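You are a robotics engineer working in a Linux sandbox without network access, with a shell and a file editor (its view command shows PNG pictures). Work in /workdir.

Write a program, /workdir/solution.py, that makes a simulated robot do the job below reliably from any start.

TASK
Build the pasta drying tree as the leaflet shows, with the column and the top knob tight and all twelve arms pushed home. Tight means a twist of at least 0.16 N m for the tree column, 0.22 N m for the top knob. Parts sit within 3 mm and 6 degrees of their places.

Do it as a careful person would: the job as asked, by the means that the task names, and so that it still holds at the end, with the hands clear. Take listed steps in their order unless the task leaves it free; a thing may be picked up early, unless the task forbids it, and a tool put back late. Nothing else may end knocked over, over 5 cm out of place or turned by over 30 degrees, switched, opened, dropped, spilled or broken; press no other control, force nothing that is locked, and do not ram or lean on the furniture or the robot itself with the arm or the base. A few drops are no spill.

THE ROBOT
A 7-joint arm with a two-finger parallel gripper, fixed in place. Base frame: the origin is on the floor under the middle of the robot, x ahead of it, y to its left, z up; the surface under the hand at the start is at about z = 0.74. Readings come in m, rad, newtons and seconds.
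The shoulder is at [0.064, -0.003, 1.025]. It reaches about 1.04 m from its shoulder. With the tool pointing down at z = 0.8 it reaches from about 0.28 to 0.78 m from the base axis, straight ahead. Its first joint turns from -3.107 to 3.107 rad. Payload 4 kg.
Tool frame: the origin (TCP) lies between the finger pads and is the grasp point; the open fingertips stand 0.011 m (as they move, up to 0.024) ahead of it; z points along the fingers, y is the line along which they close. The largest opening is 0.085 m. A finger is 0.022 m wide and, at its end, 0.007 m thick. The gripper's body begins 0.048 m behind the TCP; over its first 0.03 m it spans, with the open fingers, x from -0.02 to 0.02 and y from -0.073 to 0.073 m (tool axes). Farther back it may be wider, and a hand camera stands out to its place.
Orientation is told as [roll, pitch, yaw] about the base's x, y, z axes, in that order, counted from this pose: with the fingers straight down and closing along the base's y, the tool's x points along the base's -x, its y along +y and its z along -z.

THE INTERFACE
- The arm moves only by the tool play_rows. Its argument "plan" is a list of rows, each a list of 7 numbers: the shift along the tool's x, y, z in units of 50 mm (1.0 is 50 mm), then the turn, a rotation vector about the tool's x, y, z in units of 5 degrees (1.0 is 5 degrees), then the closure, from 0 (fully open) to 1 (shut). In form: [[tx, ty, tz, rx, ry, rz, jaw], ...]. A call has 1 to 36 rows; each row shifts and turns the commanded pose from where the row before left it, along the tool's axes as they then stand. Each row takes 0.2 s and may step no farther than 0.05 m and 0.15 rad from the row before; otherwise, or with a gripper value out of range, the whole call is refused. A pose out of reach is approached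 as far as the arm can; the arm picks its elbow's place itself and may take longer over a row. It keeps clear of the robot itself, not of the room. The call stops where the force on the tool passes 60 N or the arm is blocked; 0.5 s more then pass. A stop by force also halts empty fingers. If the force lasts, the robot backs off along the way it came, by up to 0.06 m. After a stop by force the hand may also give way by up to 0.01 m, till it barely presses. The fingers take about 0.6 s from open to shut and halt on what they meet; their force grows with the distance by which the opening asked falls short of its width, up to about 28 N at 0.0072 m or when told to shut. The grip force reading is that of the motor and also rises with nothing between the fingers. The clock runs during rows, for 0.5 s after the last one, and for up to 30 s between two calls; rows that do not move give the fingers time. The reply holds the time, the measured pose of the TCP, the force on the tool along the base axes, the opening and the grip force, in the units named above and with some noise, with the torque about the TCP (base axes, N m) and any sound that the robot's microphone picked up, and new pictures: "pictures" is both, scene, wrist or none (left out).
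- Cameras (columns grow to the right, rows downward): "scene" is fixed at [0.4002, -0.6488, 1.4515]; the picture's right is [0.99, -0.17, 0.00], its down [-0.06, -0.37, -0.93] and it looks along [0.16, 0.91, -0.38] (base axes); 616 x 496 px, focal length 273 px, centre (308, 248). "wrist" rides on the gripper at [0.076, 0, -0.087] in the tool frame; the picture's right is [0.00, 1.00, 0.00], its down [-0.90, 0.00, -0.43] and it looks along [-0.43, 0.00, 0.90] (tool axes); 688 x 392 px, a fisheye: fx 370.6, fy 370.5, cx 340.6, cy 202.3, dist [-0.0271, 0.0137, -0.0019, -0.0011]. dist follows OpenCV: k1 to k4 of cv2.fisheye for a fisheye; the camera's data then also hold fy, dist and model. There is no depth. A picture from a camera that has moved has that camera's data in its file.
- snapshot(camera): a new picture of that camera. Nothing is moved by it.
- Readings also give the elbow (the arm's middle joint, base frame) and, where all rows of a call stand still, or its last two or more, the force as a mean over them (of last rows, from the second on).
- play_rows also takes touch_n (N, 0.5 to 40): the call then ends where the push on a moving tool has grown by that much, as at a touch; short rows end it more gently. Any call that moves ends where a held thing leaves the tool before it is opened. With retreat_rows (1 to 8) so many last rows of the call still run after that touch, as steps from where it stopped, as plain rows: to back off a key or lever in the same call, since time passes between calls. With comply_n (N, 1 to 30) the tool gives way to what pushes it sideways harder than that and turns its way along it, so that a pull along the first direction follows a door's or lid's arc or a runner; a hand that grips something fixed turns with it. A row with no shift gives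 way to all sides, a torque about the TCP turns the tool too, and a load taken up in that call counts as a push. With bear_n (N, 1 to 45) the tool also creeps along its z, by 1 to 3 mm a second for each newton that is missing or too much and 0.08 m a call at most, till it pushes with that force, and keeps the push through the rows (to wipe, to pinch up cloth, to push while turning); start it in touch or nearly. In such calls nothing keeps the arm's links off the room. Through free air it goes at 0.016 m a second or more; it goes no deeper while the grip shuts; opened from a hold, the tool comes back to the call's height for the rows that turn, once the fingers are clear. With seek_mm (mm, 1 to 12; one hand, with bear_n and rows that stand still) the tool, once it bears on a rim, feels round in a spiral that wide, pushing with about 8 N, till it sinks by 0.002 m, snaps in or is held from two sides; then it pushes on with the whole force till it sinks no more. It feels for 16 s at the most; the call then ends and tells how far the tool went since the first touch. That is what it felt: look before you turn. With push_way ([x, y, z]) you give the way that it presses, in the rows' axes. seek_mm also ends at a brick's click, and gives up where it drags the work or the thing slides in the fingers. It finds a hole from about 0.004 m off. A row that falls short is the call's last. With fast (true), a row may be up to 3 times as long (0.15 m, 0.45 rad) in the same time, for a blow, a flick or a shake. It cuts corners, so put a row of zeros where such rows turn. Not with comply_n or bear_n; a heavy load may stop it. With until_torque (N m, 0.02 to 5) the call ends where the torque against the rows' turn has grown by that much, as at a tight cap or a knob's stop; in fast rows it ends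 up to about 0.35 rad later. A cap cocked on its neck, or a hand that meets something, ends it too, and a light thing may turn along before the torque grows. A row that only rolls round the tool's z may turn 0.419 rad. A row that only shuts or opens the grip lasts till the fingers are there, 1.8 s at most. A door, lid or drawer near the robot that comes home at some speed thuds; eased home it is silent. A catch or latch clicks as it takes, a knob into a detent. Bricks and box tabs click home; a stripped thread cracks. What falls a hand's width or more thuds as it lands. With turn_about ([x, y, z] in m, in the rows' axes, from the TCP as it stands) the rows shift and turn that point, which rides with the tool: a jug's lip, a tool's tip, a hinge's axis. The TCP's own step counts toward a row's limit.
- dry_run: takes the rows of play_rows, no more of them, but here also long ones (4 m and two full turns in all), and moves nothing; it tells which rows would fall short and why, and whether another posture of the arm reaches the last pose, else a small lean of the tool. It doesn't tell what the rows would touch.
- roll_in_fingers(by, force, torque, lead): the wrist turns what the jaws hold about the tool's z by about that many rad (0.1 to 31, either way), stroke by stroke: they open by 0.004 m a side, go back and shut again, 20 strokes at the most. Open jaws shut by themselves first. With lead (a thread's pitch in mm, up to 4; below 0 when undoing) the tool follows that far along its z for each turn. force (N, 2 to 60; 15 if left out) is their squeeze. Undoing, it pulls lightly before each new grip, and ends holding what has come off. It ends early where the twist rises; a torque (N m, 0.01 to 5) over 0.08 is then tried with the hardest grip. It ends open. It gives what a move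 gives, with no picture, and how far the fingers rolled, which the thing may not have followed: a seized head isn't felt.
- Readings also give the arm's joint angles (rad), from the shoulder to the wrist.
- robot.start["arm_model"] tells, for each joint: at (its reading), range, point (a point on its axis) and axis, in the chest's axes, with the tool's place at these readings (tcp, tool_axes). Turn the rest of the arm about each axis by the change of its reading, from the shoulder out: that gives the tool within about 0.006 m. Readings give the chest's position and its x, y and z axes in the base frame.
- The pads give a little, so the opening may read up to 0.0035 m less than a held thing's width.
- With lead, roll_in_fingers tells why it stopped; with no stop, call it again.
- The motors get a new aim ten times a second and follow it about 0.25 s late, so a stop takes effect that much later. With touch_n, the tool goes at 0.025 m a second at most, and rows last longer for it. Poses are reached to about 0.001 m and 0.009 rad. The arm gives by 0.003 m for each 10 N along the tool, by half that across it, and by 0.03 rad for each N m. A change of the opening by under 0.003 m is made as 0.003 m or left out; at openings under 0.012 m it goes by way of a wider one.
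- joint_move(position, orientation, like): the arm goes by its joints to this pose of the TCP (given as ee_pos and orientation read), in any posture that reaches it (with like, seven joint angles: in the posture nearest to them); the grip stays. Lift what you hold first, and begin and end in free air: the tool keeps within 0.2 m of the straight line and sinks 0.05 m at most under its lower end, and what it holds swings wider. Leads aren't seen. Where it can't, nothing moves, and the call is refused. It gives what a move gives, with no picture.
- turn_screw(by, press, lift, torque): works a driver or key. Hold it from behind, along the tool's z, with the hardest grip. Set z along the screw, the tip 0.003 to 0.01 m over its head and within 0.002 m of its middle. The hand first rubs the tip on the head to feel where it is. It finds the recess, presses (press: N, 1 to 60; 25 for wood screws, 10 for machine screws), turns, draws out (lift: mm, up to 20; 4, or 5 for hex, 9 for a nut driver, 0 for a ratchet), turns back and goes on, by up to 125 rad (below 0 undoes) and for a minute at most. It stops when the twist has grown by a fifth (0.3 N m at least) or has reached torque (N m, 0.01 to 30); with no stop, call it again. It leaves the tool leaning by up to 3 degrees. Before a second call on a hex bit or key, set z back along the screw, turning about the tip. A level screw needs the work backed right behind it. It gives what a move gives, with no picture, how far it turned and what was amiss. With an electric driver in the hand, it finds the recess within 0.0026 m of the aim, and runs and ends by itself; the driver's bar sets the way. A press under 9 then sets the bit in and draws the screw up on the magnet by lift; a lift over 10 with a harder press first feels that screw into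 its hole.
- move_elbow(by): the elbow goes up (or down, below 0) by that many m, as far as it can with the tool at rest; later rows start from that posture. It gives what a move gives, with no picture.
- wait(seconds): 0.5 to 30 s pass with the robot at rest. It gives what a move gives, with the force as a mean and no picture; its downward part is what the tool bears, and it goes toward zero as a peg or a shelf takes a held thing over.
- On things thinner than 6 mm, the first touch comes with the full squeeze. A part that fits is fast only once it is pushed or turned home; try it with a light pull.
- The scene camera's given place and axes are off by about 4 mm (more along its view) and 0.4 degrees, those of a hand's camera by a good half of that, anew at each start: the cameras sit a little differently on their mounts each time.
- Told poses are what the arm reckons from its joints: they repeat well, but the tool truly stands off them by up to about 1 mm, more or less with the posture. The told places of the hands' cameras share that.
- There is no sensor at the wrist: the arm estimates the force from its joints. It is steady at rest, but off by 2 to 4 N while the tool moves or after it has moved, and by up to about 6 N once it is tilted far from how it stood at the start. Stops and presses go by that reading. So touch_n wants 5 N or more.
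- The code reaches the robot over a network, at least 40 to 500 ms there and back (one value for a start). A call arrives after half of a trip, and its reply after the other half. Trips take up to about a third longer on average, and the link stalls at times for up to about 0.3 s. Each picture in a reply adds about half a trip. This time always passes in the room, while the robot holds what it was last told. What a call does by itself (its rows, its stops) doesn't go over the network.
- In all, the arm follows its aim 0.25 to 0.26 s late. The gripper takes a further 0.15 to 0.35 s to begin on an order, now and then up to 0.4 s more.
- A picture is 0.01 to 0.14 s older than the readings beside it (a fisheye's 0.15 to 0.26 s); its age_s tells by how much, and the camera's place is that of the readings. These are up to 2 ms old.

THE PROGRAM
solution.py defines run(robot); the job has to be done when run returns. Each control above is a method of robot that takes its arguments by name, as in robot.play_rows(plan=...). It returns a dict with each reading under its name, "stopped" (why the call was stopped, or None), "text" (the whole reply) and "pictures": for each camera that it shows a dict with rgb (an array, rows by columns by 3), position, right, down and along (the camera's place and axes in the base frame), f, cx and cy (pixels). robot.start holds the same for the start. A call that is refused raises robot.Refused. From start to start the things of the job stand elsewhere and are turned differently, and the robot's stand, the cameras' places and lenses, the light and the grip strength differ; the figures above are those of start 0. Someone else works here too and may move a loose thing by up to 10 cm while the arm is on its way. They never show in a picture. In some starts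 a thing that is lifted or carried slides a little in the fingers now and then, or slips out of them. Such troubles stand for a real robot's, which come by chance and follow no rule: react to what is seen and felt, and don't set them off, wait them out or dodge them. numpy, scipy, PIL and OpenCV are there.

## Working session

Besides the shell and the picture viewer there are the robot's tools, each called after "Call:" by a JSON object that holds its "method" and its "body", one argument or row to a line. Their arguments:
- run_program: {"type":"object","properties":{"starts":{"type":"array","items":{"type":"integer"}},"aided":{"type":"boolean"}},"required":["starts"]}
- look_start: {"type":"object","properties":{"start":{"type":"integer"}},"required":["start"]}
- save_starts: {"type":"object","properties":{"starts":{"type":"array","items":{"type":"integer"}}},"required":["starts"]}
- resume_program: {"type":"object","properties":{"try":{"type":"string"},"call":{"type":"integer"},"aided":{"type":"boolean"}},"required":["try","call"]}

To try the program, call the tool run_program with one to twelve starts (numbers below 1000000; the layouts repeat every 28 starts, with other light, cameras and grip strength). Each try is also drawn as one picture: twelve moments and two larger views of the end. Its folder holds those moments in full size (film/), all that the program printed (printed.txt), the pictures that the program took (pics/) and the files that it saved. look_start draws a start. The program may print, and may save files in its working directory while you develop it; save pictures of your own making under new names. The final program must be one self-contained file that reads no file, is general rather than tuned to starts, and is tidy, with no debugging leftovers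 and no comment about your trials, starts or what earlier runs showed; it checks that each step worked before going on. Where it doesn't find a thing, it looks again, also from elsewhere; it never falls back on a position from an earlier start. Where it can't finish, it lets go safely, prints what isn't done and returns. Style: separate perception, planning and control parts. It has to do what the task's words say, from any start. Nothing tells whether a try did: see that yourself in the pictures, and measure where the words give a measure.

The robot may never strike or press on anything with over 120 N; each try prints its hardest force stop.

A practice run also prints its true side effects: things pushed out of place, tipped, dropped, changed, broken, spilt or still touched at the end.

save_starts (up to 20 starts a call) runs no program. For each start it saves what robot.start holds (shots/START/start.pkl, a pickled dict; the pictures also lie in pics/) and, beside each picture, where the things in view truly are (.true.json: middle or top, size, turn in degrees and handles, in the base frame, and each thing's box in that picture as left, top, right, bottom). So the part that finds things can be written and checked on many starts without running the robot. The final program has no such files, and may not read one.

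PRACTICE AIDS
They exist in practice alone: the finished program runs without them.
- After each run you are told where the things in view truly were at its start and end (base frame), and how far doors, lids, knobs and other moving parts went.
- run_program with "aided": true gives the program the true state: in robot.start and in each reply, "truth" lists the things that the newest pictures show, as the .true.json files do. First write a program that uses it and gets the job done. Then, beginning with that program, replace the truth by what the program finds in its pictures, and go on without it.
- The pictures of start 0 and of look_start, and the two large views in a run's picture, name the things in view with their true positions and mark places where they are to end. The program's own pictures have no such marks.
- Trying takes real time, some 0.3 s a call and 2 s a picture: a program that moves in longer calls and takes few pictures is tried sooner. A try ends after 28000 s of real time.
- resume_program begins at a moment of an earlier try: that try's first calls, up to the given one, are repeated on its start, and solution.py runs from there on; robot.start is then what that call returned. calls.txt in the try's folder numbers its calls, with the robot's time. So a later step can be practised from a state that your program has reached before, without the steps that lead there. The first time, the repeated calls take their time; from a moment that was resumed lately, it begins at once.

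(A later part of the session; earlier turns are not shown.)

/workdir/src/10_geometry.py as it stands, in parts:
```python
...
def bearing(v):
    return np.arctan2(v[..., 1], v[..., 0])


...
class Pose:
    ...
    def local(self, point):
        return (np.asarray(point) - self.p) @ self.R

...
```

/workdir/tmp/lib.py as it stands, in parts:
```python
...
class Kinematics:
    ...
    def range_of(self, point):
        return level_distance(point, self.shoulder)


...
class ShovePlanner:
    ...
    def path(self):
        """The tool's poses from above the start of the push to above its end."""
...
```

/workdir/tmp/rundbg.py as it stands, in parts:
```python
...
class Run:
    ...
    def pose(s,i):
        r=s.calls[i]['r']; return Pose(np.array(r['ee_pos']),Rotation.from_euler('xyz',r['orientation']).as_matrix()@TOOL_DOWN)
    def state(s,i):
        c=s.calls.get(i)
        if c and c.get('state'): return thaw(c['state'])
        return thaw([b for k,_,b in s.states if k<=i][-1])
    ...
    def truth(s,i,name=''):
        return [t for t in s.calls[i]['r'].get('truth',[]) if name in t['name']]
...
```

```bash
cd /workdir; cat src/80*.py
```

```text
# ======================================================================================
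# Control: handling the parts
# ======================================================================================

class Hands:
    """Picks parts up, fits them and lets them go."""

    def __init__(self, arm, eyes):
        self.arm, self.eyes, self.scene, self.planner = arm, eyes, eyes.scene, eyes.planner

    def go(self, pose, opening=None):
        self.arm.travel(pose, self.scene.obstacles(), opening)

    # ---- taking and leaving

    def fetch(self, kind, targets):
        """Sees to it that a part of this kind is held with a grasp that suits one of the targets."""
        arm, planner = self.arm, self.planner
        if arm.held and arm.held.kind is kind and planner.placings(arm.held, targets, arm.posture()):
            return
        if arm.held:
            self.put_aside()
        placing = planner.placing_table(kind, targets)
        if placing.max() <= 0:
            raise NoWay(f"the place of the {kind.name} cannot be reached")
        for _ in range(4):
            if self.pick_up(kind, placing):
                return
            if self.pick_up(kind, planner.placing_table(kind, planner.free_places(kind, arm.pose.p)[::4])):
                self.put_aside()
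            elif parts := self.scene.of_kind(kind):
                self.shove(max(parts, key=self.scene.trust))
            else:
                break
        raise Lost(f"no {kind.name} is seen where it can be picked up")

    def pick_up(self, kind, placing):
        """Picks up a part with a grasp that suits placing; returns whether there was room to take one."""
        arm, planner = self.arm, self.planner
        for _ in range(4):
            if not (pick := planner.next_pick(kind, placing, arm.posture())):
                break
            trace("pick", kind.name, pick.score, "lean", np.arccos(-pick.grasp.axis[2]), pick.grasp.p * 1e3)
            views = self.examine(pick)
            part = self.eyes.refit(pick.part, views)
            if pick := planner.best_pick(part, placing, arm.posture()):
                trace("   anew", pick.score, "lean", np.arccos(-pick.grasp.axis[2]), pick.grasp.p * 1e3)
                if kind is HUB:
                    pick = pick.spun(self.eyes.hole_turn(Part(HUB, pick.frame), views) or 0.0)
                self.lift(pick)
                return True
        return False

    def examine(self, pick):
        """Close views of the part to be picked; the last one is from the start of the pick."""
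        kind, views = pick.part.kind, []
        start = pick.tool.advanced(-self.planner.BACK_OFF)
        if not pick.part.plumb:
            options = list(itertools.product((-0.09, 0.09, -0.06, 0.06, 0.0), (0.02, 0.07, 0.14)))
            poses = [start.shifted(aside * start.R[:, 1] + rise * UP) for aside, rise in options]
            costs = [3 * rise - 6 * abs(aside) for aside, rise in options]
            views.append(self.eyes.look_from(poses, costs, open_width(kind)))
        elif kind is HUB and unit(start.world(CAMERA_PLACE) - pick.part.middle)[2] > 0.75:
            views.append(self.eyes.look_at(pick.part.middle, bearing(start.R[:, 0]), 0.9, 0.18))
        self.go(start, open_width(kind))
        return views + [self.eyes.look()]

    def lift(self, pick):
        part, start = pick.part, pick.tool.advanced(-self.planner.BACK_OFF)
        if np.any(np.array(self.arm.pose.gap(start)) > (0.02, 0.12)):
            self.go(start)
        try:
            self.take_hold(part.kind, pick.frame, pick.grasp)
        except Lost:
            self.scene.misses.append(part.middle)
            raise
        self.scene.loose.remove(part)
        self.arm.move(self.arm.aim.shifted(self.planner.LIFT * UP), step=0.012)

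    def shove(self, part):
        """Pushes a part that cannot be picked up towards where it can, and looks where it has gone."""
        arm, eyes = self.arm, self.eyes
        part = eyes.refit(part, eyes.look_across(part))
        above, start, touch, _, end, *_ = ShovePlanner(self.planner, part).path()
        trace("shove", part.middle, start.p, end.p - touch.p, start.R.T.ravel())
        arm.grip(0)
        self.go(above)
        for pose in (start, touch, end):
            if arm.push(pose, step=0.004, touch_n=7):
                break
        trace("shoved", (arm.pose.p - end.p) * 1e3, arm.force)
        arm.move(arm.pose.shifted(0.004 * unit(start.p - touch.p)))
        arm.move(arm.aim.shifted(above.p - start.p))
        eyes.take_stock(eyes.look_across(replace(part, pose=part.pose.shifted(end.p - touch.p))) + eyes.sweep())

    def approach(self, pose):
        """Brings the open fingers round a part, the last stretch ready to stop at a touch."""
        self.arm.move(pose.advanced(-0.03))
        if self.arm.push(pose, step=0.005, touch_n=9) and self.arm.pose.gap(pose)[0] > 0.003:
            self.arm.move(pose.advanced(-0.05))
            raise Lost("the fingers met something on their way to a part")

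    def close_on(self, kind):
        self.arm.grip(0)
        if not self.arm.grips(kind):
            width = self.arm.opening
            self.let_go(kind)
            raise Lost(f"the fingers closed to {1000 * width:.0f} mm and not on the {kind.name}")

    def take_hold(self, kind, frame, hold):
        """Grasps a part with this pose, so that it can be carried."""
        self.approach(frame @ hold)
        self.close_on(kind)
        error = (frame @ hold).inverse() @ self.arm.pose
        self.arm.held = Held(kind, hold @ Pose(error.p * (1, 0, 1), about(1, turn_vector(error.R)[1])))

    def let_go(self, kind):
        """Opens the fingers and draws them back."""
        self.arm.held = None
        self.arm.grip(open_width(kind))
        self.arm.move(self.arm.aim.advanced(-self.planner.RETREAT), step=0.012)

    def bring(self, targets):
        """Carries the held part to the way in of one of the targets; returns the part's pose at that target."""
        held = self.arm.held
        for target, frame in self.planner.placings(held, targets, self.arm.posture())[:6]:
            with contextlib.suppress(NoWay):
                self.go((frame @ held.grasp).shifted(target.way_out))
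                return frame
        raise BadGrip(f"the {held.kind.name} cannot be brought to its place as it is held")

    def put_aside(self):
        """Sets the held part down on a free spot of the table."""
        arm, held = self.arm, self.arm.held
        frame = self.bring(self.planner.free_places(held.kind, arm.pose.p))
        arm.move((frame @ held.grasp).shifted(0.03 * UP), step=0.012)
        arm.push((frame @ held.grasp).shifted(-(SET_DOWN_GAP + 0.003) * UP), step=0.004, touch_n=6)
        arm.push(arm.pose.shifted(0.002 * UP))
        self.scene.loose.append(Part(held.kind, frame.shifted(-SET_DOWN_GAP * UP), 1.0))
        self.let_go(held.kind)

    # ---- the parts on the axis of the tree

    def foot_height(self):
        return self.arm.load().pose.p[2]

    def hover(self, target, post):
        """Brings the held part over the post, which has to be seen there; returns the part's pose at the target."""
        def centred(pose):
            return Pose(self.scene.on_axis(pose.p[2]), pose.R)

        frame = self.bring([target])
        if self.eyes.sight_post(post):
            frame = self.bring([replace(target, pose=centred(target.pose))])
        return centred(frame)

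    def find_post(self, frame, top, depth):
        """Lowers the held part until the post with this top is in its bore; returns its tool pose at the frame."""
        arm = self.arm
        across = unit(at_height(arm.pose.R[:, 1], 0))
        for offset in search_offsets(0.0018 * np.cross(UP, across), 0.0018 * across, 25):
            seated = (frame @ arm.held.grasp).shifted(offset)
            above = seated.shifted((top + 0.005 - frame.p[2]) * UP)
            arm.move(above)
            arm.push(above.shifted(-(0.005 + depth) * UP), step=0.003, touch_n=6)
            trace("peck", offset * 1e3, (self.foot_height() - top) * 1e3, arm.force)
            if self.foot_height() < top - min(0.009, (top - frame.p[2]) / 2):
                return seated
            arm.move(above)
        arm.move(above.shifted(0.02 * UP))
        raise Lost(f"the {arm.held.kind.name} does not go on its post")

    def lower(self, seated, rest):
        """Lowers the held part along its post until something bears it at about this height."""
        for _ in range(3):
            self.arm.push(seated.shifted(-0.007 * UP), step=0.005, touch_n=8)
            if self.foot_height() < rest + 0.006:
                break

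    def mount(self, kind, post, rest, yaw=0.0):
        """Fetches a part and leaves it on the post, with its foot at the height rest."""
        arm, top = self.arm, post.pose.p[2] + post.kind.length
        target = Target(upright(self.scene.on_axis(rest), yaw), (top + 0.025 - rest) * UP, kind is HUB)
        self.fetch(kind, [target])
        frame = target.pose
        try:
            frame = self.hover(target, post)
            seated = self.find_post(frame, top, min(0.015, top - rest + 0.0065))
            if top - rest > FREE_DROP + 0.001:
                self.lower(seated, rest)
            trace("rest", (self.foot_height() - rest) * 1e3, arm.force)
            if self.foot_height() < rest - 0.0045:
                arm.move(arm.pose.shifted((top + 0.025 - self.foot_height()) * UP))
                raise Lost(f"there is nothing under the {kind.name}")
            arm.push(arm.pose.shifted(0.0012 * UP))
        except Lost:
            if arm.held or level_distance(arm.pose.p, frame.p) > 0.05:
                raise
        self.scene.mounted.append(Part(kind, frame))
        self.let_go(kind)

    def reach_round(self, part, holds, turn):
        """Brings the open fingers round a mounted part for turning it; earlier holds are preferred."""
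        frame, hold = self.planner.mounted_grip(
            part, stack(holds), 0.1 * np.arange(len(holds)), self.arm.posture(), turn)
        self.go((frame @ hold).advanced(-self.planner.RETREAT), max(open_width(part.kind), 0.04))
        self.approach(frame @ hold)
        return frame, hold

    def turn_hub(self, hub, turn):
        """Turns a hub that sits on the rod."""
        holds = [grasp(HUB, lean, -0.005, level, high)
                 for lean, level in ((1.4, 0.013), (1.2, 0.01), (1.0, 0.007), (0.8, 0.004)) for high in (False, True)]
        frame, hold = self.reach_round(hub, holds, turn)
        self.close_on(HUB)
        self.arm.play([frame @ spin(angle) @ hold for angle in np.linspace(0, turn, int(abs(turn) / 0.06) + 2)[1:]])
        hub.pose = hub.pose @ spin(turn)
        self.let_go(HUB)

    def spin_down(self, part, hold, kind, most):
        """Rolls a part down its thread by something of this kind at its top, until the twist rises or by most."""
        self.reach_round(part, [hold], -1.5)
        rolled, stopped = 0.0, False
        while rolled < most - 2 and not stopped:
            self.arm.keep_elbow_up(0.05)
            angle, stopped = self.arm.roll(min(most - rolled, 12.0), THREAD_PITCH)
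            trace("rolled", angle, stopped, self.arm.pose.p)
            rolled += max(angle, 1.0)
        self.let_go(kind)

    def tighten(self, part, holds, torque, stroke):
        """Turns a part slowly, grip after grip; returns whether twice in a row a short turn met the torque."""
        arm, firm = self.arm, 0
        frame, hold = self.reach_round(part, holds, -stroke)
        for count in itertools.count():
            self.close_on(part.kind)
            stop = arm.play([frame @ spin(-angle) @ hold for angle in np.arange(0.04, stroke, 0.04)], until_torque=torque)
            turned = -turn_vector(arm.pose.R @ (frame @ hold).R.T)[2]
            trace("tighten", turned, stop, arm.reply["ft_torque"], arm.force)
            met = bool(stop) and stop != FELL_SHORT
            firm = firm + 1 if met and turned < 0.35 else 0
            if firm == 2 or count >= (9 if met else 3):
                self.let_go(part.kind)
                return firm == 2
            arm.grip(open_width(part.kind))
            arm.play([frame @ spin(-angle) @ hold for angle in np.linspace(turned, 0, int(abs(turned) / 0.1) + 2)[1:]])

    # ---- the arms

    def plug_in(self, hub):
        """Fetches an arm and pushes it home in a free hole of the hub."""
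        arm, scene = self.arm, self.scene
        self.fetch(ARM, [hole_target(hole) for hole in scene.free_holes(hub)])
        options = self.planner.placings(arm.held, [hole_target(hole) for hole in scene.free_holes(hub)], arm.posture())
        if not options:
            raise BadGrip("the arm cannot be brought to a hole as it is held")
        hole = self.eyes.measure_hole(hub, options[0][0].pose.axis)
        frame = self.bring([hole_target(hole)])
        with contextlib.suppress(Lost):
            if not Insertion(arm, frame).from_outside():
                raise Trouble("the arm does not go into its hole")
        self.release_in(hole)

    def release_in(self, hole):
        """Lets an arm go in a hole, and looks whether it is there."""
        scene = self.scene
        scene.mounted.append(hanging(hole))
        self.let_go(ARM)
        if seen := self.eyes.hanging_in(hole, [self.eyes.look()]):
            scene.mounted[-1] = seen
        else:
            self.eyes.inspect_arms()
            if not any(part.distance(hole.advanced(0.04).p) < 0.004 for part in scene.built(ARM)):
                raise Lost("the arm is not in its hole")

    def push_home(self, part):
        """Takes hold of an arm that stands out of its hole and pushes it to the bottom."""
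        holes = [hole for hub in self.scene.built(HUB) for hole in hole_poses(hub.pose)]
        hole = min(holes, key=lambda hole: part.distance(hole.advanced(0.03).p))
        frame, hold = self.planner.mounted_grip(part, *grasp_choices(ARM), self.arm.posture())
        self.go((frame @ hold).advanced(-self.planner.RETREAT), open_width(ARM))
        self.take_hold(ARM, frame, hold)
        out = max(self.scene.protrusion(part), 0.0)
        self.scene.mounted.remove(part)
        with contextlib.suppress(Lost):
            Insertion(self.arm, frame.advanced(-out)).from_inside()
        self.release_in(hole)


class Insertion:
    """Pushes the held arm into a hole by feel; frame is its pose at the bottom. Depths count from there outwards."""

    OUTSIDE, ENTERED, NEARLY, PRESSED, FORCED = 0.0225, 0.014, 0.0025, -0.0025, -0.0065
    MISS, JAM, BOTTOM = 2.6, 3.2, 3.0

    def __init__(self, arm, frame):
        self.arm, self.way, self.home = arm, frame.axis, frame @ arm.held.grasp
        self.free = arm.force

    def press(self, depth, step=0.002):
        """Aims the tip at this depth; returns with what force it is held back."""
        self.arm.push(self.home.shifted(depth * self.way), step)
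        force = self.arm.force - self.free
        trace("   press", depth * 1e3, "at", (self.arm.pose.p - self.home.p) @ self.way * 1e3, "F",
              np.array([force @ self.way, force @ np.cross(UP, self.way), force[2]]))
        return force @ self.way

    def give_way(self):
        """Follows the sideways force, which would wedge the arm in the hole."""
        force = self.arm.force - self.free
        aside = force - (force @ self.way) * self.way
        self.home = self.home.shifted(0.0004 * max(np.linalg.norm(aside) - 1.5, 0) * unit(aside))

    def from_outside(self):
        """Feels for the hole and pushes on to its bottom; returns whether it got there, else it draws out."""
        first = self.home
        for offset in search_offsets(0.0018 * UP, 0.0018 * np.cross(UP, self.way), 13):
            self.home = first.shifted(offset)
            self.press(self.OUTSIDE, 0.006)
            self.free = self.arm.force
            trace("probe", offset * 1e3)
            if self.press(self.ENTERED) < self.MISS and self.from_inside():
                return True
            self.press(self.OUTSIDE, 0.005)
        self.press(0.035, 0.006)
        return False

    def from_inside(self):
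        """Pushes on to the bottom; returns whether that was felt."""
        self.give_way()
        nearly = self.press(self.NEARLY, 0.004)
        if nearly > self.JAM:
            return False
        self.give_way()
        if self.press(self.PRESSED) - nearly < self.BOTTOM:
            forced = self.press(self.FORCED)
            back = self.press(self.NEARLY + 0.001)
            if forced - back < 0.8 * self.BOTTOM or back > self.JAM:
                return False
            self.press(self.PRESSED - (0.003 if forced < 8 else 0.001))
        self.press((self.arm.pose.p - self.home.p) @ self.way - 0.001)
        return True
```

```bash
cd /workdir; cat src/90*.py; cat exp/trace.py; cat exp/x_drop.py
```

```text
# ======================================================================================
# The job
# ======================================================================================

class Job:
    """The steps of the leaflet. Each can be begun again after trouble."""

    LEVELS = ("bottom", "middle", "top")
    ATTEMPTS, YAW_TOLERANCE, PROTRUSION = 7, np.radians(3), 0.0022
    TORQUE_MARGIN = 1.35

    def __init__(self, robot):
        self.arm = Arm(robot)
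        self.scene = Scene(self.arm.kin.shoulder)
        self.planner = GraspPlanner(self.arm.kin, self.scene)
        self.eyes = Eyes(self.arm, self.scene, self.planner)
        self.hands = Hands(self.arm, self.eyes)
        self.left = list(self.steps())

    def steps(self):
        yield "looking over the table", self.eyes.survey
        yield "setting the column on its stud", self.set_column
        yield "screwing the column tight", self.screw_column
        for level, name in enumerate(self.LEVELS):
            yield f"fitting the {name} hub", functools.partial(self.fit_hub, level)
            yield f"fitting the {name} spacer", functools.partial(self.fit_spacer, level)
        yield "staggering the hubs", self.stagger_hubs
        yield "setting the knob on the rod", self.set_knob
        yield "screwing the knob tight", self.screw_knob
        yield "making room at the arms", self.free_arms
        for (level, name), count in itertools.product(enumerate(self.LEVELS), range(1, 5)):
            yield f"fitting arm {count} of the {name} hub", functools.partial(self.fit_arms, level, count)
        yield "checking that all arms are home", self.check_arms

    def work(self):
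        """Does the steps in their order, up to one that keeps failing."""
        while self.left and self.persist(*self.left[0]):
            del self.left[0]

    def persist(self, name, step):
        trace("STEP", name)
        trouble = None
        for attempt in range(self.ATTEMPTS):
            try:
                if trouble and self.scene.base:
                    self.recover(trouble, thorough=attempt > 1 and attempt % 2 == 0)
                step()
                return True
            except Trouble as error:
                trouble = error
                print(f"Trouble while {name}: {trouble}.")
                trace("TROUBLE", trouble)
        return False

    def recover(self, trouble, thorough):
        """Looks over the table again if something is not in its place, and gives up a bad grip."""
        if thorough or isinstance(trouble, Lost):
            self.eyes.take_stock(self.eyes.sweep())
        if self.arm.held and (thorough or isinstance(trouble, BadGrip)):
            self.hands.put_aside()

    def stand_clear(self):
        """Puts down what is still held and takes the hand up and away from the tree."""
        arm = self.arm
        with contextlib.suppress(Trouble):
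            if arm.held:
                self.hands.put_aside()
        with contextlib.suppress(Trouble):
            if self.scene.base and arm.pose.p[2] < stack_height(3) + 0.07:
                self.eyes.look_down_on(self.scene.on_axis(stack_height(3)), wrap(arm.posture()[5]), 0.25)

    def rod(self):
        return Part(ROD, upright(self.scene.on_axis(stack_height(0))))

    def set_column(self):
        if not self.scene.built(COLUMN):
            self.hands.mount(COLUMN, self.scene.base, TABLE_Z + BASE.length - FREE_DROP)
        self.eyes.confirm(self.scene.built(COLUMN)[0])

    def screw_column(self):
        holds = [grasp(COLUMN, lean, -0.009, 0.07) for lean in (0.85, 0.7, 1.1)]
        self.screw_tight(self.scene.built(COLUMN)[0], TABLE_Z + BASE_HEIGHT, COLUMN_TORQUE + 0.06,
                         grasp(ROD, 0.0, 0.0, COLUMN.length - 0.035), ROD, holds, 0.9)

    def screw_tight(self, part, seat, torque, top_hold, top, holds, stroke):
        """Spins a part down by its top, which is of the kind top, and tightens it with one of the holds."""
        for _ in range(4):
            turns_left = (part.pose.p[2] - seat) / THREAD_PITCH
            self.hands.spin_down(part, top_hold, top, 2 * np.pi * turns_left + 8)
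            part.pose = upright(self.scene.on_axis(seat))
            if self.hands.tighten(part, holds, self.TORQUE_MARGIN * torque, stroke):
                self.eyes.check_tree()
                return
        raise Trouble(f"the {part.kind.name} does not get tight")

    def fit_hub(self, level):
        hubs = self.scene.built(HUB)
        if len(hubs) == level:
            yaw = bearing(hubs[-1].pose.R[:, 0]) + HUB_STAGGER if hubs else self.planner.first_hub_yaw()
            self.hands.mount(HUB, self.rod(), stack_height(level), yaw)
        hub = self.scene.built(HUB)[level]
        self.eyes.confirm(hub)
        if (turn := self.eyes.hole_turn(hub, [self.eyes.latest])) is not None:
            self.eyes.turn_hubs({hub: turn})

    def fit_spacer(self, level):
        if len(self.scene.built(SPACER)) == level:
            self.hands.mount(SPACER, self.rod(), stack_height(level) + HUB.length)
        self.eyes.confirm(self.scene.built(SPACER)[level])

    def stagger_hubs(self):
        """Turns the upper hubs until each stands 30 degrees on from the one below."""
        hubs = self.scene.built(HUB)
        for _ in range(6):
            if not self.eyes.check_tree():
                raise Trouble("the holes of a hub are not seen")
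            yaws = np.array([bearing(hub.pose.R[:, 0]) for hub in hubs])
            errors = wrap(yaws - yaws[0] - HUB_STAGGER * np.arange(3), np.pi / 2)
            if np.ptp(errors) < self.YAW_TOLERANCE:
                return
            wrong = 1 if abs(errors[1]) > self.YAW_TOLERANCE / 2 else 2
            self.hands.turn_hub(hubs[wrong], -errors[wrong])
        raise Trouble("the hubs do not stay staggered")

    def set_knob(self):
        if not self.scene.built(KNOB):
            self.hands.mount(KNOB, self.rod(), stack_height(0) + ROD.length - FREE_DROP)
        self.eyes.confirm(self.scene.built(KNOB)[0])

    def screw_knob(self):
        hold = grasp(KNOB, 0.0, 0.0, KNOB_CENTRE - 0.012)
        self.screw_tight(self.scene.built(KNOB)[0], stack_height(3), KNOB_TORQUE, hold, KNOB, [hold], 1.4)

    def free_arms(self):
        """Pushes out the arms that lie cornered, while the tree is still slim; what fails is left for later."""
        for _ in range(4):
            cornered = [arm for arm in self.scene.of_kind(ARM) if self.planner.cornered(arm, self.arm.posture())]
            if not cornered:
                break
            with contextlib.suppress(Trouble):
                self.hands.shove(max(cornered, key=self.scene.trust))

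    def fit_arms(self, level, count):
        hub = self.scene.built(HUB)[level]
        while len(self.scene.arms_of(hub)) < count:
            self.hands.plug_in(hub)
            for _ in range(2):
                if self.scene.protrusion(self.scene.mounted[-1]) > 2 * self.PROTRUSION:
                    self.hands.push_home(self.scene.mounted[-1])

    def check_arms(self):
        """Looks at all arms; fits those that are missing and pushes home those that stand out."""
        scene = self.scene
        for _ in range(3):
            self.eyes.inspect_arms()
            standing_out = [arm for arm in scene.built(ARM) if scene.protrusion(arm) > self.PROTRUSION]
            if len(scene.built(ARM)) == KIT[ARM] and not standing_out:
                return
            for arm in standing_out:
                self.hands.push_home(arm)
            for level in range(3):
                self.fit_arms(level, 4)
        raise Trouble("not all arms stay home")


def run(robot):
    job = Job(robot)
    try:
        job.work()
    finally:
        job.stand_clear()
        print("Not done: " + "; ".join(name for name, _ in job.left) + "." if job.left else "The tree is built.")


import os, pickle, io, sys, time as _time
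np.set_printoptions(precision=4, suppress=True, linewidth=250)
_S = dict(robot=None, calls=0, time=0, truth=None, job=None, cpu=0.0, last=None)
class _P(pickle.Pickler):
    def persistent_id(s, o):
        if isinstance(o, type) and globals().get(o.__name__) is o and o.__module__ == Pose.__module__: return ('c', o.__name__)
        if isinstance(o, Kind) and globals().get(o.name.upper()) is o: return ('c', o.name.upper())
def _state():
    j = _S['job']
    if j is None: return None
    b = io.BytesIO(); e = j.eyes
    _P(b).dump(dict(scene=e.scene, camera=e.camera, kin=e.kin, bearings=e.bearings, held=e.arm.held, aim=e.arm.aim, closure=e.arm.closure, left=len(j.left), sweeps=e.sweeps))
    return b.getvalue()
def trace(*a):
    def f(v):
        if isinstance(v, (float, np.floating)): return f"{v:.2f}"
        if isinstance(v, np.ndarray): return str(np.round(v, 4 if np.abs(v).max() < 1.3 and a[0] in ('refit', 'tree', 'rolled') else 1))
        return str(v)[:600]
    with open('trace.txt', 'a') as o: o.write(f"[{_S['calls']} {_S['time']:.0f}s c{_S['cpu']:.0f}] " + ' '.join(map(f, a)) + '\n')
    if a[0] in ('STEP', 'TROUBLE'):
        with open('states.pkl', 'ab') as o: pickle.dump((_S['calls'], str(a[1]), _state()), o)
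class _Spy:
    def __init__(s, r): s.r = r; s.start = r.start; s.Refused = r.Refused
    def __getattr__(s, n):
        def call(**k):
            before = _state() if k.get('pictures') else None
            if _S['last'] is not None: _S['cpu'] += _time.process_time() - _S['last']
            r = getattr(s.r, n)(**k); _S['calls'] += 1; _S['time'] = r['time']
            odd = [l.split(';')[0] for l in r['text'].split('\n') if l.split(':')[0] not in ('time','ee_pos','orientation','force','ft_torque','width','grip_force','joint angles','elbow','chest position','chest axes','truth','mean force','joints allow a turn about the tool\'s z of') and not l.startswith('picture') and l.strip() and not (n == 'roll_in_fingers' and l.split(':')[0] in ('fingers rolled', 'strokes')) and not (n == 'move_elbow' and l.startswith('out of reach')) and 'torque grew' not in l and 'changed by as much' not in l]
            if odd: trace('   !', n, ' | '.join(odd))
            with open('calls.pkl', 'ab') as o:
                pickle.dump(dict(n=n, i=_S['calls'], k={a: b for a, b in k.items() if a != 'plan'}, rows=len(k.get('plan', ())), r={a: b for a, b in r.items() if a != 'pictures'}, state=before, pic={a: b for a, b in r['pictures']['wrist'].items() if a != 'rgb'} if r.get('pictures') else None), o)
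            _S['last'] = _time.process_time()
            return r
        return call
_init = Job.__init__
def _new(self, robot):
    st = None
    if '_RESUME' in globals():
        import base64, zlib
        class _U(pickle.Unpickler):
            def persistent_load(s, pid): return globals()[pid[1]]
        st = _U(io.BytesIO(zlib.decompress(base64.b64decode(_RESUME)))).load()
        Kinematics.__init__ = lambda k, start: k.__dict__.update(st['kin'].__dict__)
    _init(self, robot); _S['job'] = self
    if st:
        self.scene.__dict__.update(st['scene'].__dict__)
        self.eyes.camera, self.eyes.bearings, self.eyes.sweeps = st['camera'], st['bearings'], st['sweeps']
        self.arm.held, self.arm.aim, self.arm.closure = st['held'], st['aim'], st['closure']
        self.left = self.left[-st['left']:][:_STEPS]; _S['calls'] = _CALL
Job.__init__ = _new
_run = run
def run(robot):
    _run(_Spy(robot))


def _drop(self, kind, height, tip):
    h, arm, pl = self.hands, self.arm, self.planner
    places = pl.free_places(kind, self.scene.of_kind(kind)[0].middle)
    h.fetch(kind, places)
    frame = h.bring(places)
    tool = (frame @ arm.held.grasp).shifted(height * UP + 0.03 * UP)
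    arm.move(tool)
    part = arm.load()
    sign = 1 if tool.turned(part.middle, 0.3 * tool.R[:, 1]).axis[2] < tool.turned(part.middle, -0.3 * tool.R[:, 1]).axis[2] else -1
    arm.move(tool.turned(part.pose.advanced(kind.profile[-1][0] / 2).p, sign * tip * tool.R[:, 1]))
    trace("DROP", kind.name, arm.load().middle, arm.load().pose.axis)
    arm.held = None
    arm.grip(MAX_OPENING)
    arm.call("wait", seconds=3)
    arm.move(arm.aim.shifted(0.1 * UP))
    self.eyes.take_stock(self.eyes.sweep())

def _again(self, kind):
    h, pl = self.hands, self.planner
    strays = [p for p in self.scene.of_kind(kind) if not p.plumb]
    if strays:
        others = [p for p in self.scene.of_kind(kind) if p is not strays[0]]
        for p in others: self.scene.misses += [p.middle] * 3
        h.fetch(kind, pl.free_places(kind, strays[0].middle))
        self.eyes.look(); self.eyes.check_held()
        h.put_aside()
        self.scene.misses.clear()

def _steps(self):
    yield "survey", self.eyes.survey
    yield "free", self.free_arms
    for kind, height, tip in ((HUB, 0.03, 1.3), (SPACER, 0.03, 1.3), (KNOB, 0.1, 0.3), (COLUMN, 0.03, 0.5)):
        yield "drop " + kind.name, functools.partial(_drop, self, kind, height, tip)
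    for kind in (HUB, SPACER, KNOB, COLUMN):
        yield "again " + kind.name, functools.partial(_again, self, kind)
    yield "last", lambda: self.eyes.take_stock(self.eyes.sweep())
Job.steps = _steps
Job.ATTEMPTS = 2
Job.work = lambda self: [self.persist(*s) for s in self.left]
```

```bash
cd /workdir; ls runs | tail -8; ls runs/043_start3 runs/043_start5 | head -40; cat tmp/t_shove.py; cat tmp/rundbg.py; cat runs/043_start3/trace.txt | cut -c1-220
```

```text
041_start0
041_start1
041_start2
041_start3
042_start4
042_start5
043_start3
043_start5
runs/043_start3:
calls.pkl
calls.txt
film
film.png
pics
printed.txt
solution.py
states.pkl
trace.txt

runs/043_start5:
calls.pkl
calls.txt
film
film.png
pics
printed.txt
solution.py
states.pkl
trace.txt
import sys,time; sys.path.insert(0,'/workdir/tmp')
from dbg import *
from rundbg import Run
lib.trace=lambda *a:None
def show(pl,a):
    t0=time.time(); print('part',a.middle,np.degrees(bearing(a.pose.axis)).round(),'cornered',pl.cornered(a,np.zeros(6)))
    for k in range(3):
        sp=ShovePlanner(pl,a); g=sp.goals(); print('  nudge',sp.nudge,'goals',len(g),g[np.argmin(np.linalg.norm(g,axis=1))] if len(g) else None)
        try: p=sp.path()
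        except Lost as e: print('  ',e); return
        sh=p[4].p-p[2].p; print('  start',p[1].p,'shift',sh,'axis',p[1].axis,'x',p[1].R[:,0],'%.1fs'%(time.time()-t0))
        a.pose=a.pose.shifted(sh)
        if not pl.cornered(a,np.zeros(6)): print('  free'); return
for s,pt in ((3,(0.888,-0.011,0.746)),(5,(0.539,-0.211,0.753))):
    sc,kin=scene(s); pl=GraspPlanner(kin,sc); sc.loose=sc.of_kind(ARM)
    a=min(sc.loose,key=lambda a:np.linalg.norm(a.middle-pt))
    a.pose=holding(ARM.length/2*UP,at_height(a.middle,0.746 if s==3 else 0.752),axes_along(at_height(a.pose.axis,0))); show(pl,a)
r=Run('042_start4'); st=r.state(643); sc=st['scene']; pl=GraspPlanner(st['kin'],sc); sc.leaflet.pose=sc.leaflet.pose@upright((0.002,0,0))
a=Part(ARM,holding(ARM.length/2*UP,(0.796,-0.198,0.746),axes_along(heading(np.radians(-94))))); sc.loose=[a]; show(pl,a)
vs=[r.view(i) for i in r.pics if 624<=i<=639]; print([(p.middle,p.support) for p in Finder(vs,replace(sc,loose=[])).arms()])
import sys; sys.path.insert(0,'/workdir/tmp')
import pickle, io, glob
import lib
from lib import *
from dbg import canvas, dots, draw, crop, mont
np.set_printoptions(precision=4,suppress=True,linewidth=200)
class _U(pickle.Unpickler):
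    def persistent_load(s,pid): return getattr(lib,pid[1])
def thaw(b): return None if b is None else _U(io.BytesIO(b)).load()
def stream(f):
    out=[]
    try:
        with open(f,'rb') as h:
            while True: out.append(pickle.load(h))
    except (EOFError,FileNotFoundError): pass
    return out
class Run:
    def __init__(s,name):
        s.dir=sorted(glob.glob(f'/workdir/runs/{name}*'))[0]
        s.calls={c['i']:c for c in stream(s.dir+'/calls.pkl')}
        s.states=stream(s.dir+'/states.pkl')
        s.pics=[i for i,c in s.calls.items() if c['pic']]
        s.files=dict(zip(s.pics,sorted(glob.glob(s.dir+'/pics/*_wrist.png'),key=lambda f:int(f.split('/')[-1].split('_')[0]))[1:]))
    def pose(s,i):
        r=s.calls[i]['r']; return Pose(np.array(r['ee_pos']),Rotation.from_euler('xyz',r['orientation']).as_matrix()@TOOL_DOWN)
    def state(s,i):
        c=s.calls.get(i)
        if c and c.get('state'): return thaw(c['state'])
        return thaw([b for k,_,b in s.states if k<=i][-1])
    def picture(s,i):
        p=dict(s.calls[i]['pic']); p['rgb']=cv2.imread(s.files[i])[...,::-1].copy(); return p
    def view(s,i,camera=None):
        return View(camera or s.state(i)['camera'],s.picture(i),s.calls[i]['r']['width'])
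    def truth(s,i,name=''):
        return [t for t in s.calls[i]['r'].get('truth',[]) if name in t['name']]
    def arm(s,i):
        st=s.state(i); a=Arm.__new__(Arm); a.kin=st['kin']; a.closure=st['closure']; a.read(s.calls[i]['r']); a.aim=a.pose; return a
[0 0s c0] STEP survey
[16 30s c0] stock c0.95 h1.00 h1.00 h0.98 s0.95 s0.94 s0.87 k1.00 a1.00 a0.99 a0.99 a0.98 a0.90 a0.85 a0.82 a0.80 a0.79 a0.77 a0.71 a0.66
[28 69s c17] stock c0.94 h1.00 h1.00 h0.84 s0.95 s0.94 s0.84 k1.00 a0.99 a0.99 a0.99 a0.99 a0.96 a0.86 a0.86 a0.80 a0.78 a0.76 a0.74 a0.63
[28 69s c17] STEP free
[33 95s c33] refit arm 1.00 [-0.7164 -0.5093  0.    ] [ 0.8837 -0.0094  0.746 ]
[38 106s c35] refit arm 1.00 [0.069  0.1403 0.    ] [ 0.8837 -0.0093  0.746 ]
[43 117s c38] refit arm 1.00 [-0.0785 -0.1444  0.    ] [ 0.8837 -0.0094  0.746 ]
[48 128s c40] refit arm 1.00 [0.0517 0.3063 0.    ] [ 0.8837 -0.0091  0.746 ]
[48 128s c40] STEP drop hub
[48 128s c40] pick hub 1.52 lean 0.65 [ 6.7  0.  26.6]
[50 135s c41]    sighted hub 0.96 [ 0.2  2.2 -0.6]
[50 135s c41] refit hub 0.84 [-0.1182  0.0936  0.    ] [0.5461 0.2407 0.754 ]
[50 135s c41]    anew 1.52 lean 0.65 [ 6.7  0.  26.6]
[50 135s c41]    yaw 39.68 0.40 54.68
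[58 150s c42] DROP hub [0.6 0.2 0.8] [-0.1  1.   0.3]
[76 178s c42] stock c0.93 h1.00 h0.98 h0.98 s0.90 s0.85[ 0.607 -0.071  0.749][-0.19  0.04  0.98] s0.72 k1.00 a1.00 a0.99 a0.98 a0.96 a0.93 a0.86 a0.83 a0.81 a0.78 a0.75 a0.70 a0.65
[76 178s c42] STEP drop spacer
[76 178s c42] pick spacer 1.52 lean 0.65 [ 9.   0.  29.7]
[78 196s c56]    sighted spacer 1.00 [ 0.5  1.6 -0.3]
[78 196s c56] refit spacer 0.90 [-0.3954 -0.1384  0.    ] [0.4035 0.1376 0.75  ]
[78 196s c56]    anew 1.52 lean 0.65 [ 9.   0.  29.7]
[85 211s c56] DROP spacer [0.5 0.1 0.8] [0.5 0.8 0.3]
[103 242s c57] stock c0.94 h1.00 h1.00 h0.99 s0.97 s0.93 s0.82 k1.00 a0.98 a0.98 a0.97 a0.96 a0.92 a0.85 a0.82 a0.82 a0.78 a0.74 a0.69 a0.69
[103 242s c57] STEP drop knob
[103 242s c57] pick knob 1.47 lean 0.25 [ 3.8  0.  32.8]
[105 263s c70]    sighted knob 0.94 [ 0.3  1.8 -0.8]
[105 263s c70] refit knob 1.00 [0.3559 0.7202 0.    ] [ 0.8016 -0.1315  0.7595]
[105 263s c70]    anew 1.47 lean 0.25 [ 3.8  0.  32.8]
[113 283s c71] DROP knob [-0.1  0.7  0.9] [-0.3  0.2  1. ]
[114 285s c71]    ! play_rows heard: thud
[116 290s c71]    ! play_rows out of reach, approached as far as the arm can: row 5 (row 5: joint 4 at its end (1 is at the shoulder)
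[131 310s c71] stock c0.94 h1.00 h0.96 h0.96 s0.88 s0.84 s0.72 k1.00 a1.00 a0.99 a0.98 a0.95 a0.84 a0.81 a0.78 a0.76 a0.74 a0.71 a0.70 a0.68
[131 310s c71] STEP drop column
[131 310s c71] pick column 1.55 lean 0.85 [ 8.8  0.  70.7]
[133 327s c85]    sighted column 0.85 [ 3.5 -0.4 -0.1]
[133 327s c85] refit column 0.94 [-2.7 -1.6  0. ] [0.5853 0.46   0.88  ]
[133 327s c85]    anew 1.55 lean 0.85 [ 8.8  0.  70.7]
[140 339s c85] DROP column [0.6 0.4 0.9] [-0.1  0.5  0.9]
[158 369s c85] stock c0.88[0.525 0.499 0.757][-0.01  1.   -0.08] h1.00 h0.99 h0.97 s0.92 s0.84 s0.78 k1.00 a0.99 a0.98 a0.97 a0.95 a0.92 a0.85 a0.84 a0.83 a0.73 a0.73 a0.72 a0.66
[158 369s c85] STEP again hub
[158 369s c85] STEP again spacer
[158 369s c85] STEP again knob
[158 369s c85] STEP again column
[158 369s c85] pick column 0.65 lean 1.05 [11.6  0.  66.8]
[162 390s c99] refit column 0.89 [ 0.0185 -0.1519  0.2044] [0.5254 0.4993 0.7574]
[162 390s c99]    anew 0.50 lean 1.05 [11.6  0.  66.8]
[166 397s c99]    ! play_rows stopped in row 5: the held thing left the tool
[166 397s c99] TROUBLE the column has left the fingers
[180 418s c99] stock c0.91[0.584 0.504 0.759][-0.16  0.98 -0.08] h0.99 h0.97 h0.96 s0.89 s0.83[ 0.607 -0.071  0.749][-0.18  0.04  0.98] s0.71 k1.00 a1.00 a1.00 a0.99 a0.96 a0.95 a0.83 a0.82 a0.81 a0.77 a0.76 a0.72 a0.63
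[180 418s c99] pick column 0.59 lean 1.05 [11.6  0.  66.8]
[185 440s c112] refit column 0.88 [-0.1534  0.2124 -0.9271] [0.5842 0.5045 0.7577]
[185 440s c112]    anew 0.83 lean 1.05 [11.6  0.  66.8]
[190 448s c112] held column 0.81 0.99 foot [-0.3 -0.3 -0.1] tip 0.12 30.70
[197 464s c113] STEP last
[211 486s c113] stock c0.93 h1.00 h1.00 h0.99 s0.96 s0.94 s0.83 k0.99 a0.99 a0.98 a0.98 a0.98 a0.91 a0.86 a0.84 a0.82 a0.79 a0.78 a0.67 a0.62
```

View /workdir/runs/043_start3/film.png

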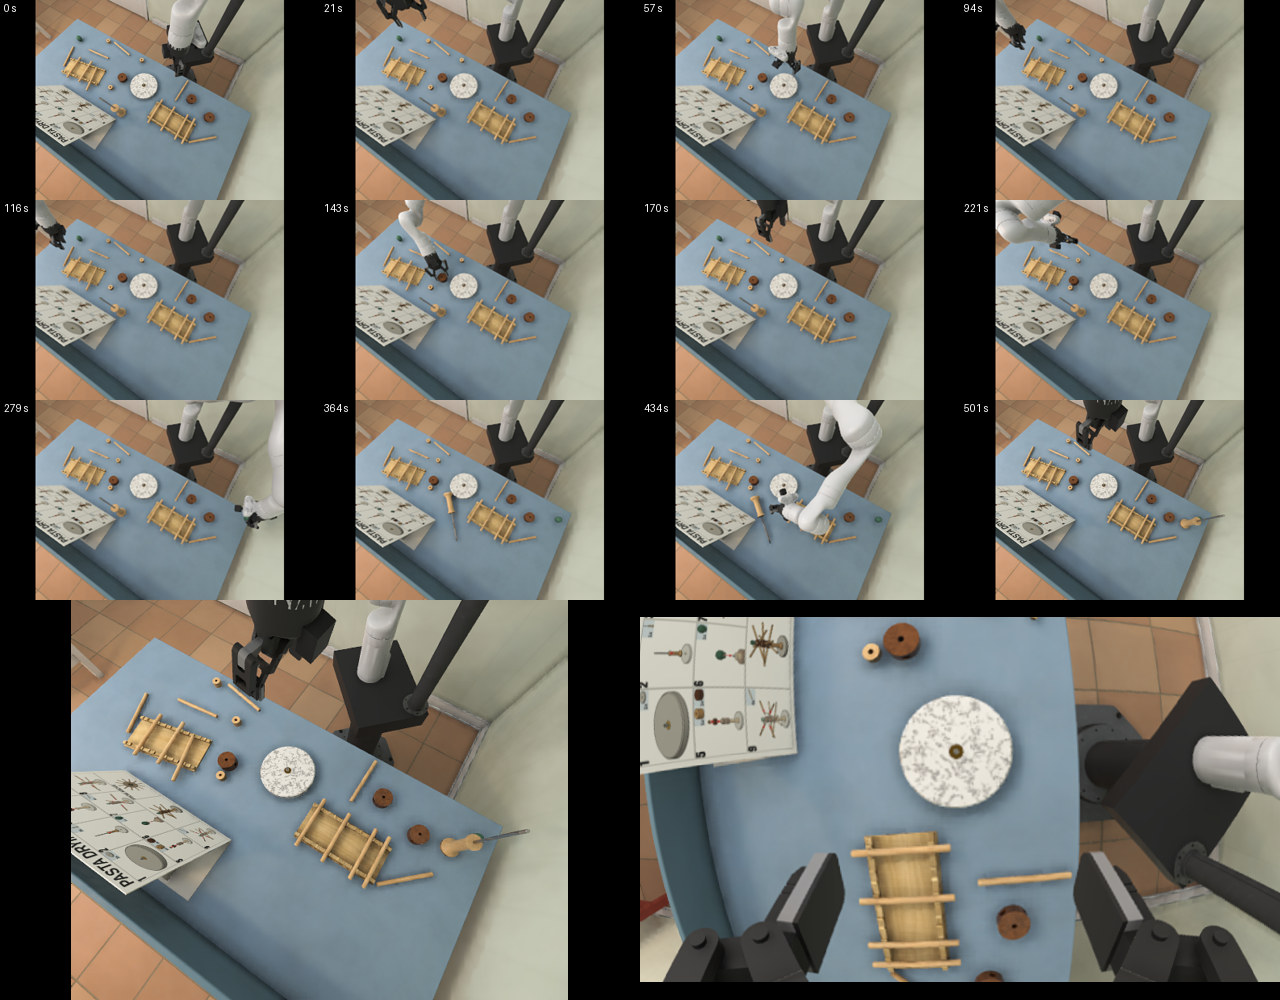

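```bash
cd /workdir; cat > tmp/t_j.py <<'E'
import sys; sys.path.insert(0,'/workdir/tmp')
from rundbg import *
r=Run('043_start3'); st=r.state(33); sc=st['scene']
print('table',sc.table.pose.p,np.degrees(bearing(sc.table.pose.R[:,0])),sc.table.half,'shoulder',sc.shoulder)
for p in sc.loose: print(p.kind.name,p.middle,np.degrees(bearing(p.pose.axis)).round(), round(float(st['kin'].range_of(p.middle)),3), sc.table.pose.local(p.middle))
print(sc.leaflet.pose.p,[k.pose.p for k in sc.racks], sc.base.pose.p)
r=Run('043_start5')
for i in r.pics:
    t=[x for x in r.truth(i) if ('arm' in x['name'] or 'dowel' in x['name'])]
    for x in t:
        m=x.get('middle',x.get('top'))
        if abs(m[0]-0.539)<0.06 and abs(m[1]+0.211)<0.06 and i<70: print(i,x['name'],m,x.get('turn'))
E
python3 tmp/t_j.py | head -90; grep -n "shove" runs/043_start5/trace.txt
```

```text
table [0.5757 0.3878 0.74  ] 44.968218611942405 [0.357 0.702 0.   ] shoulder [ 0.06   -0.0001  1.0247]
column [0.5868 0.4596 0.88  ] 0.0 0.699 [0.0586 0.0429 0.14  ]
hub [0.1628 0.4747 0.754 ] 0.0 0.486 [-0.2307  0.3533  0.014 ]
hub [0.0958 0.6035 0.754 ] 0.0 0.605 [-0.1871  0.4918  0.014 ]
hub [0.5463 0.2406 0.754 ] 0.0 0.543 [-0.1248 -0.0833  0.014 ]
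spacer [0.4036 0.1379 0.75  ] 0.0 0.37 [-0.2984 -0.0552  0.01  ]
spacer [ 0.6046 -0.0705  0.75  ] 0.0 0.549 [-0.3035 -0.3447  0.01  ]
spacer [0.6277 0.289  0.75  ] 0.0 0.637 [-0.0331 -0.1067  0.01  ]
knob [ 0.8012 -0.132   0.7595] 0.0 0.753 [-0.2078 -0.5271  0.0195]
arm [0.5215 0.0094 0.746 ] 124.0 0.462 [-0.3058 -0.2294  0.006 ]
arm [0.1995 0.4038 0.746 ] 44.0 0.427 [-0.2549  0.2772  0.006 ]
arm [ 0.8844 -0.0089  0.746 ] 66.0 0.824 [-0.0619 -0.4988  0.006 ]
arm [0.1707 0.7105 0.7484] 176.0 0.719 [-0.0585  0.5145  0.0084]
arm [0.6835 0.0179 0.746 ] 141.0 0.624 [-0.1851 -0.3379  0.006 ]
arm [0.7361 0.2104 0.7628] 63.0 0.708 [-0.0119 -0.2389  0.0228]
arm [0.2668 0.6185 0.762 ] 46.0 0.652 [-0.0555  0.3815  0.022 ]
arm [0.7714 0.145  0.762 ] 56.0 0.726 [-0.0331 -0.3101  0.022 ]
arm [0.236  0.6488 0.762 ] 46.0 0.672 [-0.0559  0.4246  0.022 ]
arm [0.3895 0.4985 0.762 ] 46.0 0.598 [-0.0535  0.2099  0.022 ]
arm [0.3291 0.5575 0.762 ] 45.0 0.619 [-0.0546  0.2943  0.022 ]
arm [0.8428 0.0981 0.762 ] 56.0 0.789 [-0.0158 -0.3937  0.022 ]
[0.8205 0.3769 0.8813] [array([0.7834, 0.1331, 0.74  ]), array([0.3128, 0.5704, 0.74  ])] [0.424  0.3248 0.74  ]
6:[34 98s c30] shove [ 0.5 -0.2  0.8] [ 0.5 -0.3  0.8] [-0.  0.  0.] [-1.  -0.1  0.  -0.1  1.   0.  -0.   0.  -1. ]
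7:[41 120s c31] shoved [ 0.6 -0.5  0.2] [ 1.6  0.2 -0.2]Traceback (most recent call last):
  File "/workdir/tmp/t_j.py", line 12, in <module>
    if abs(m[0]-0.539)<0.06 and abs(m[1]+0.211)<0.06 and i<70: print(i,x['name'],m,x.get('turn'))
           ~^^^
TypeError: 'NoneType' object is not subscriptable
```

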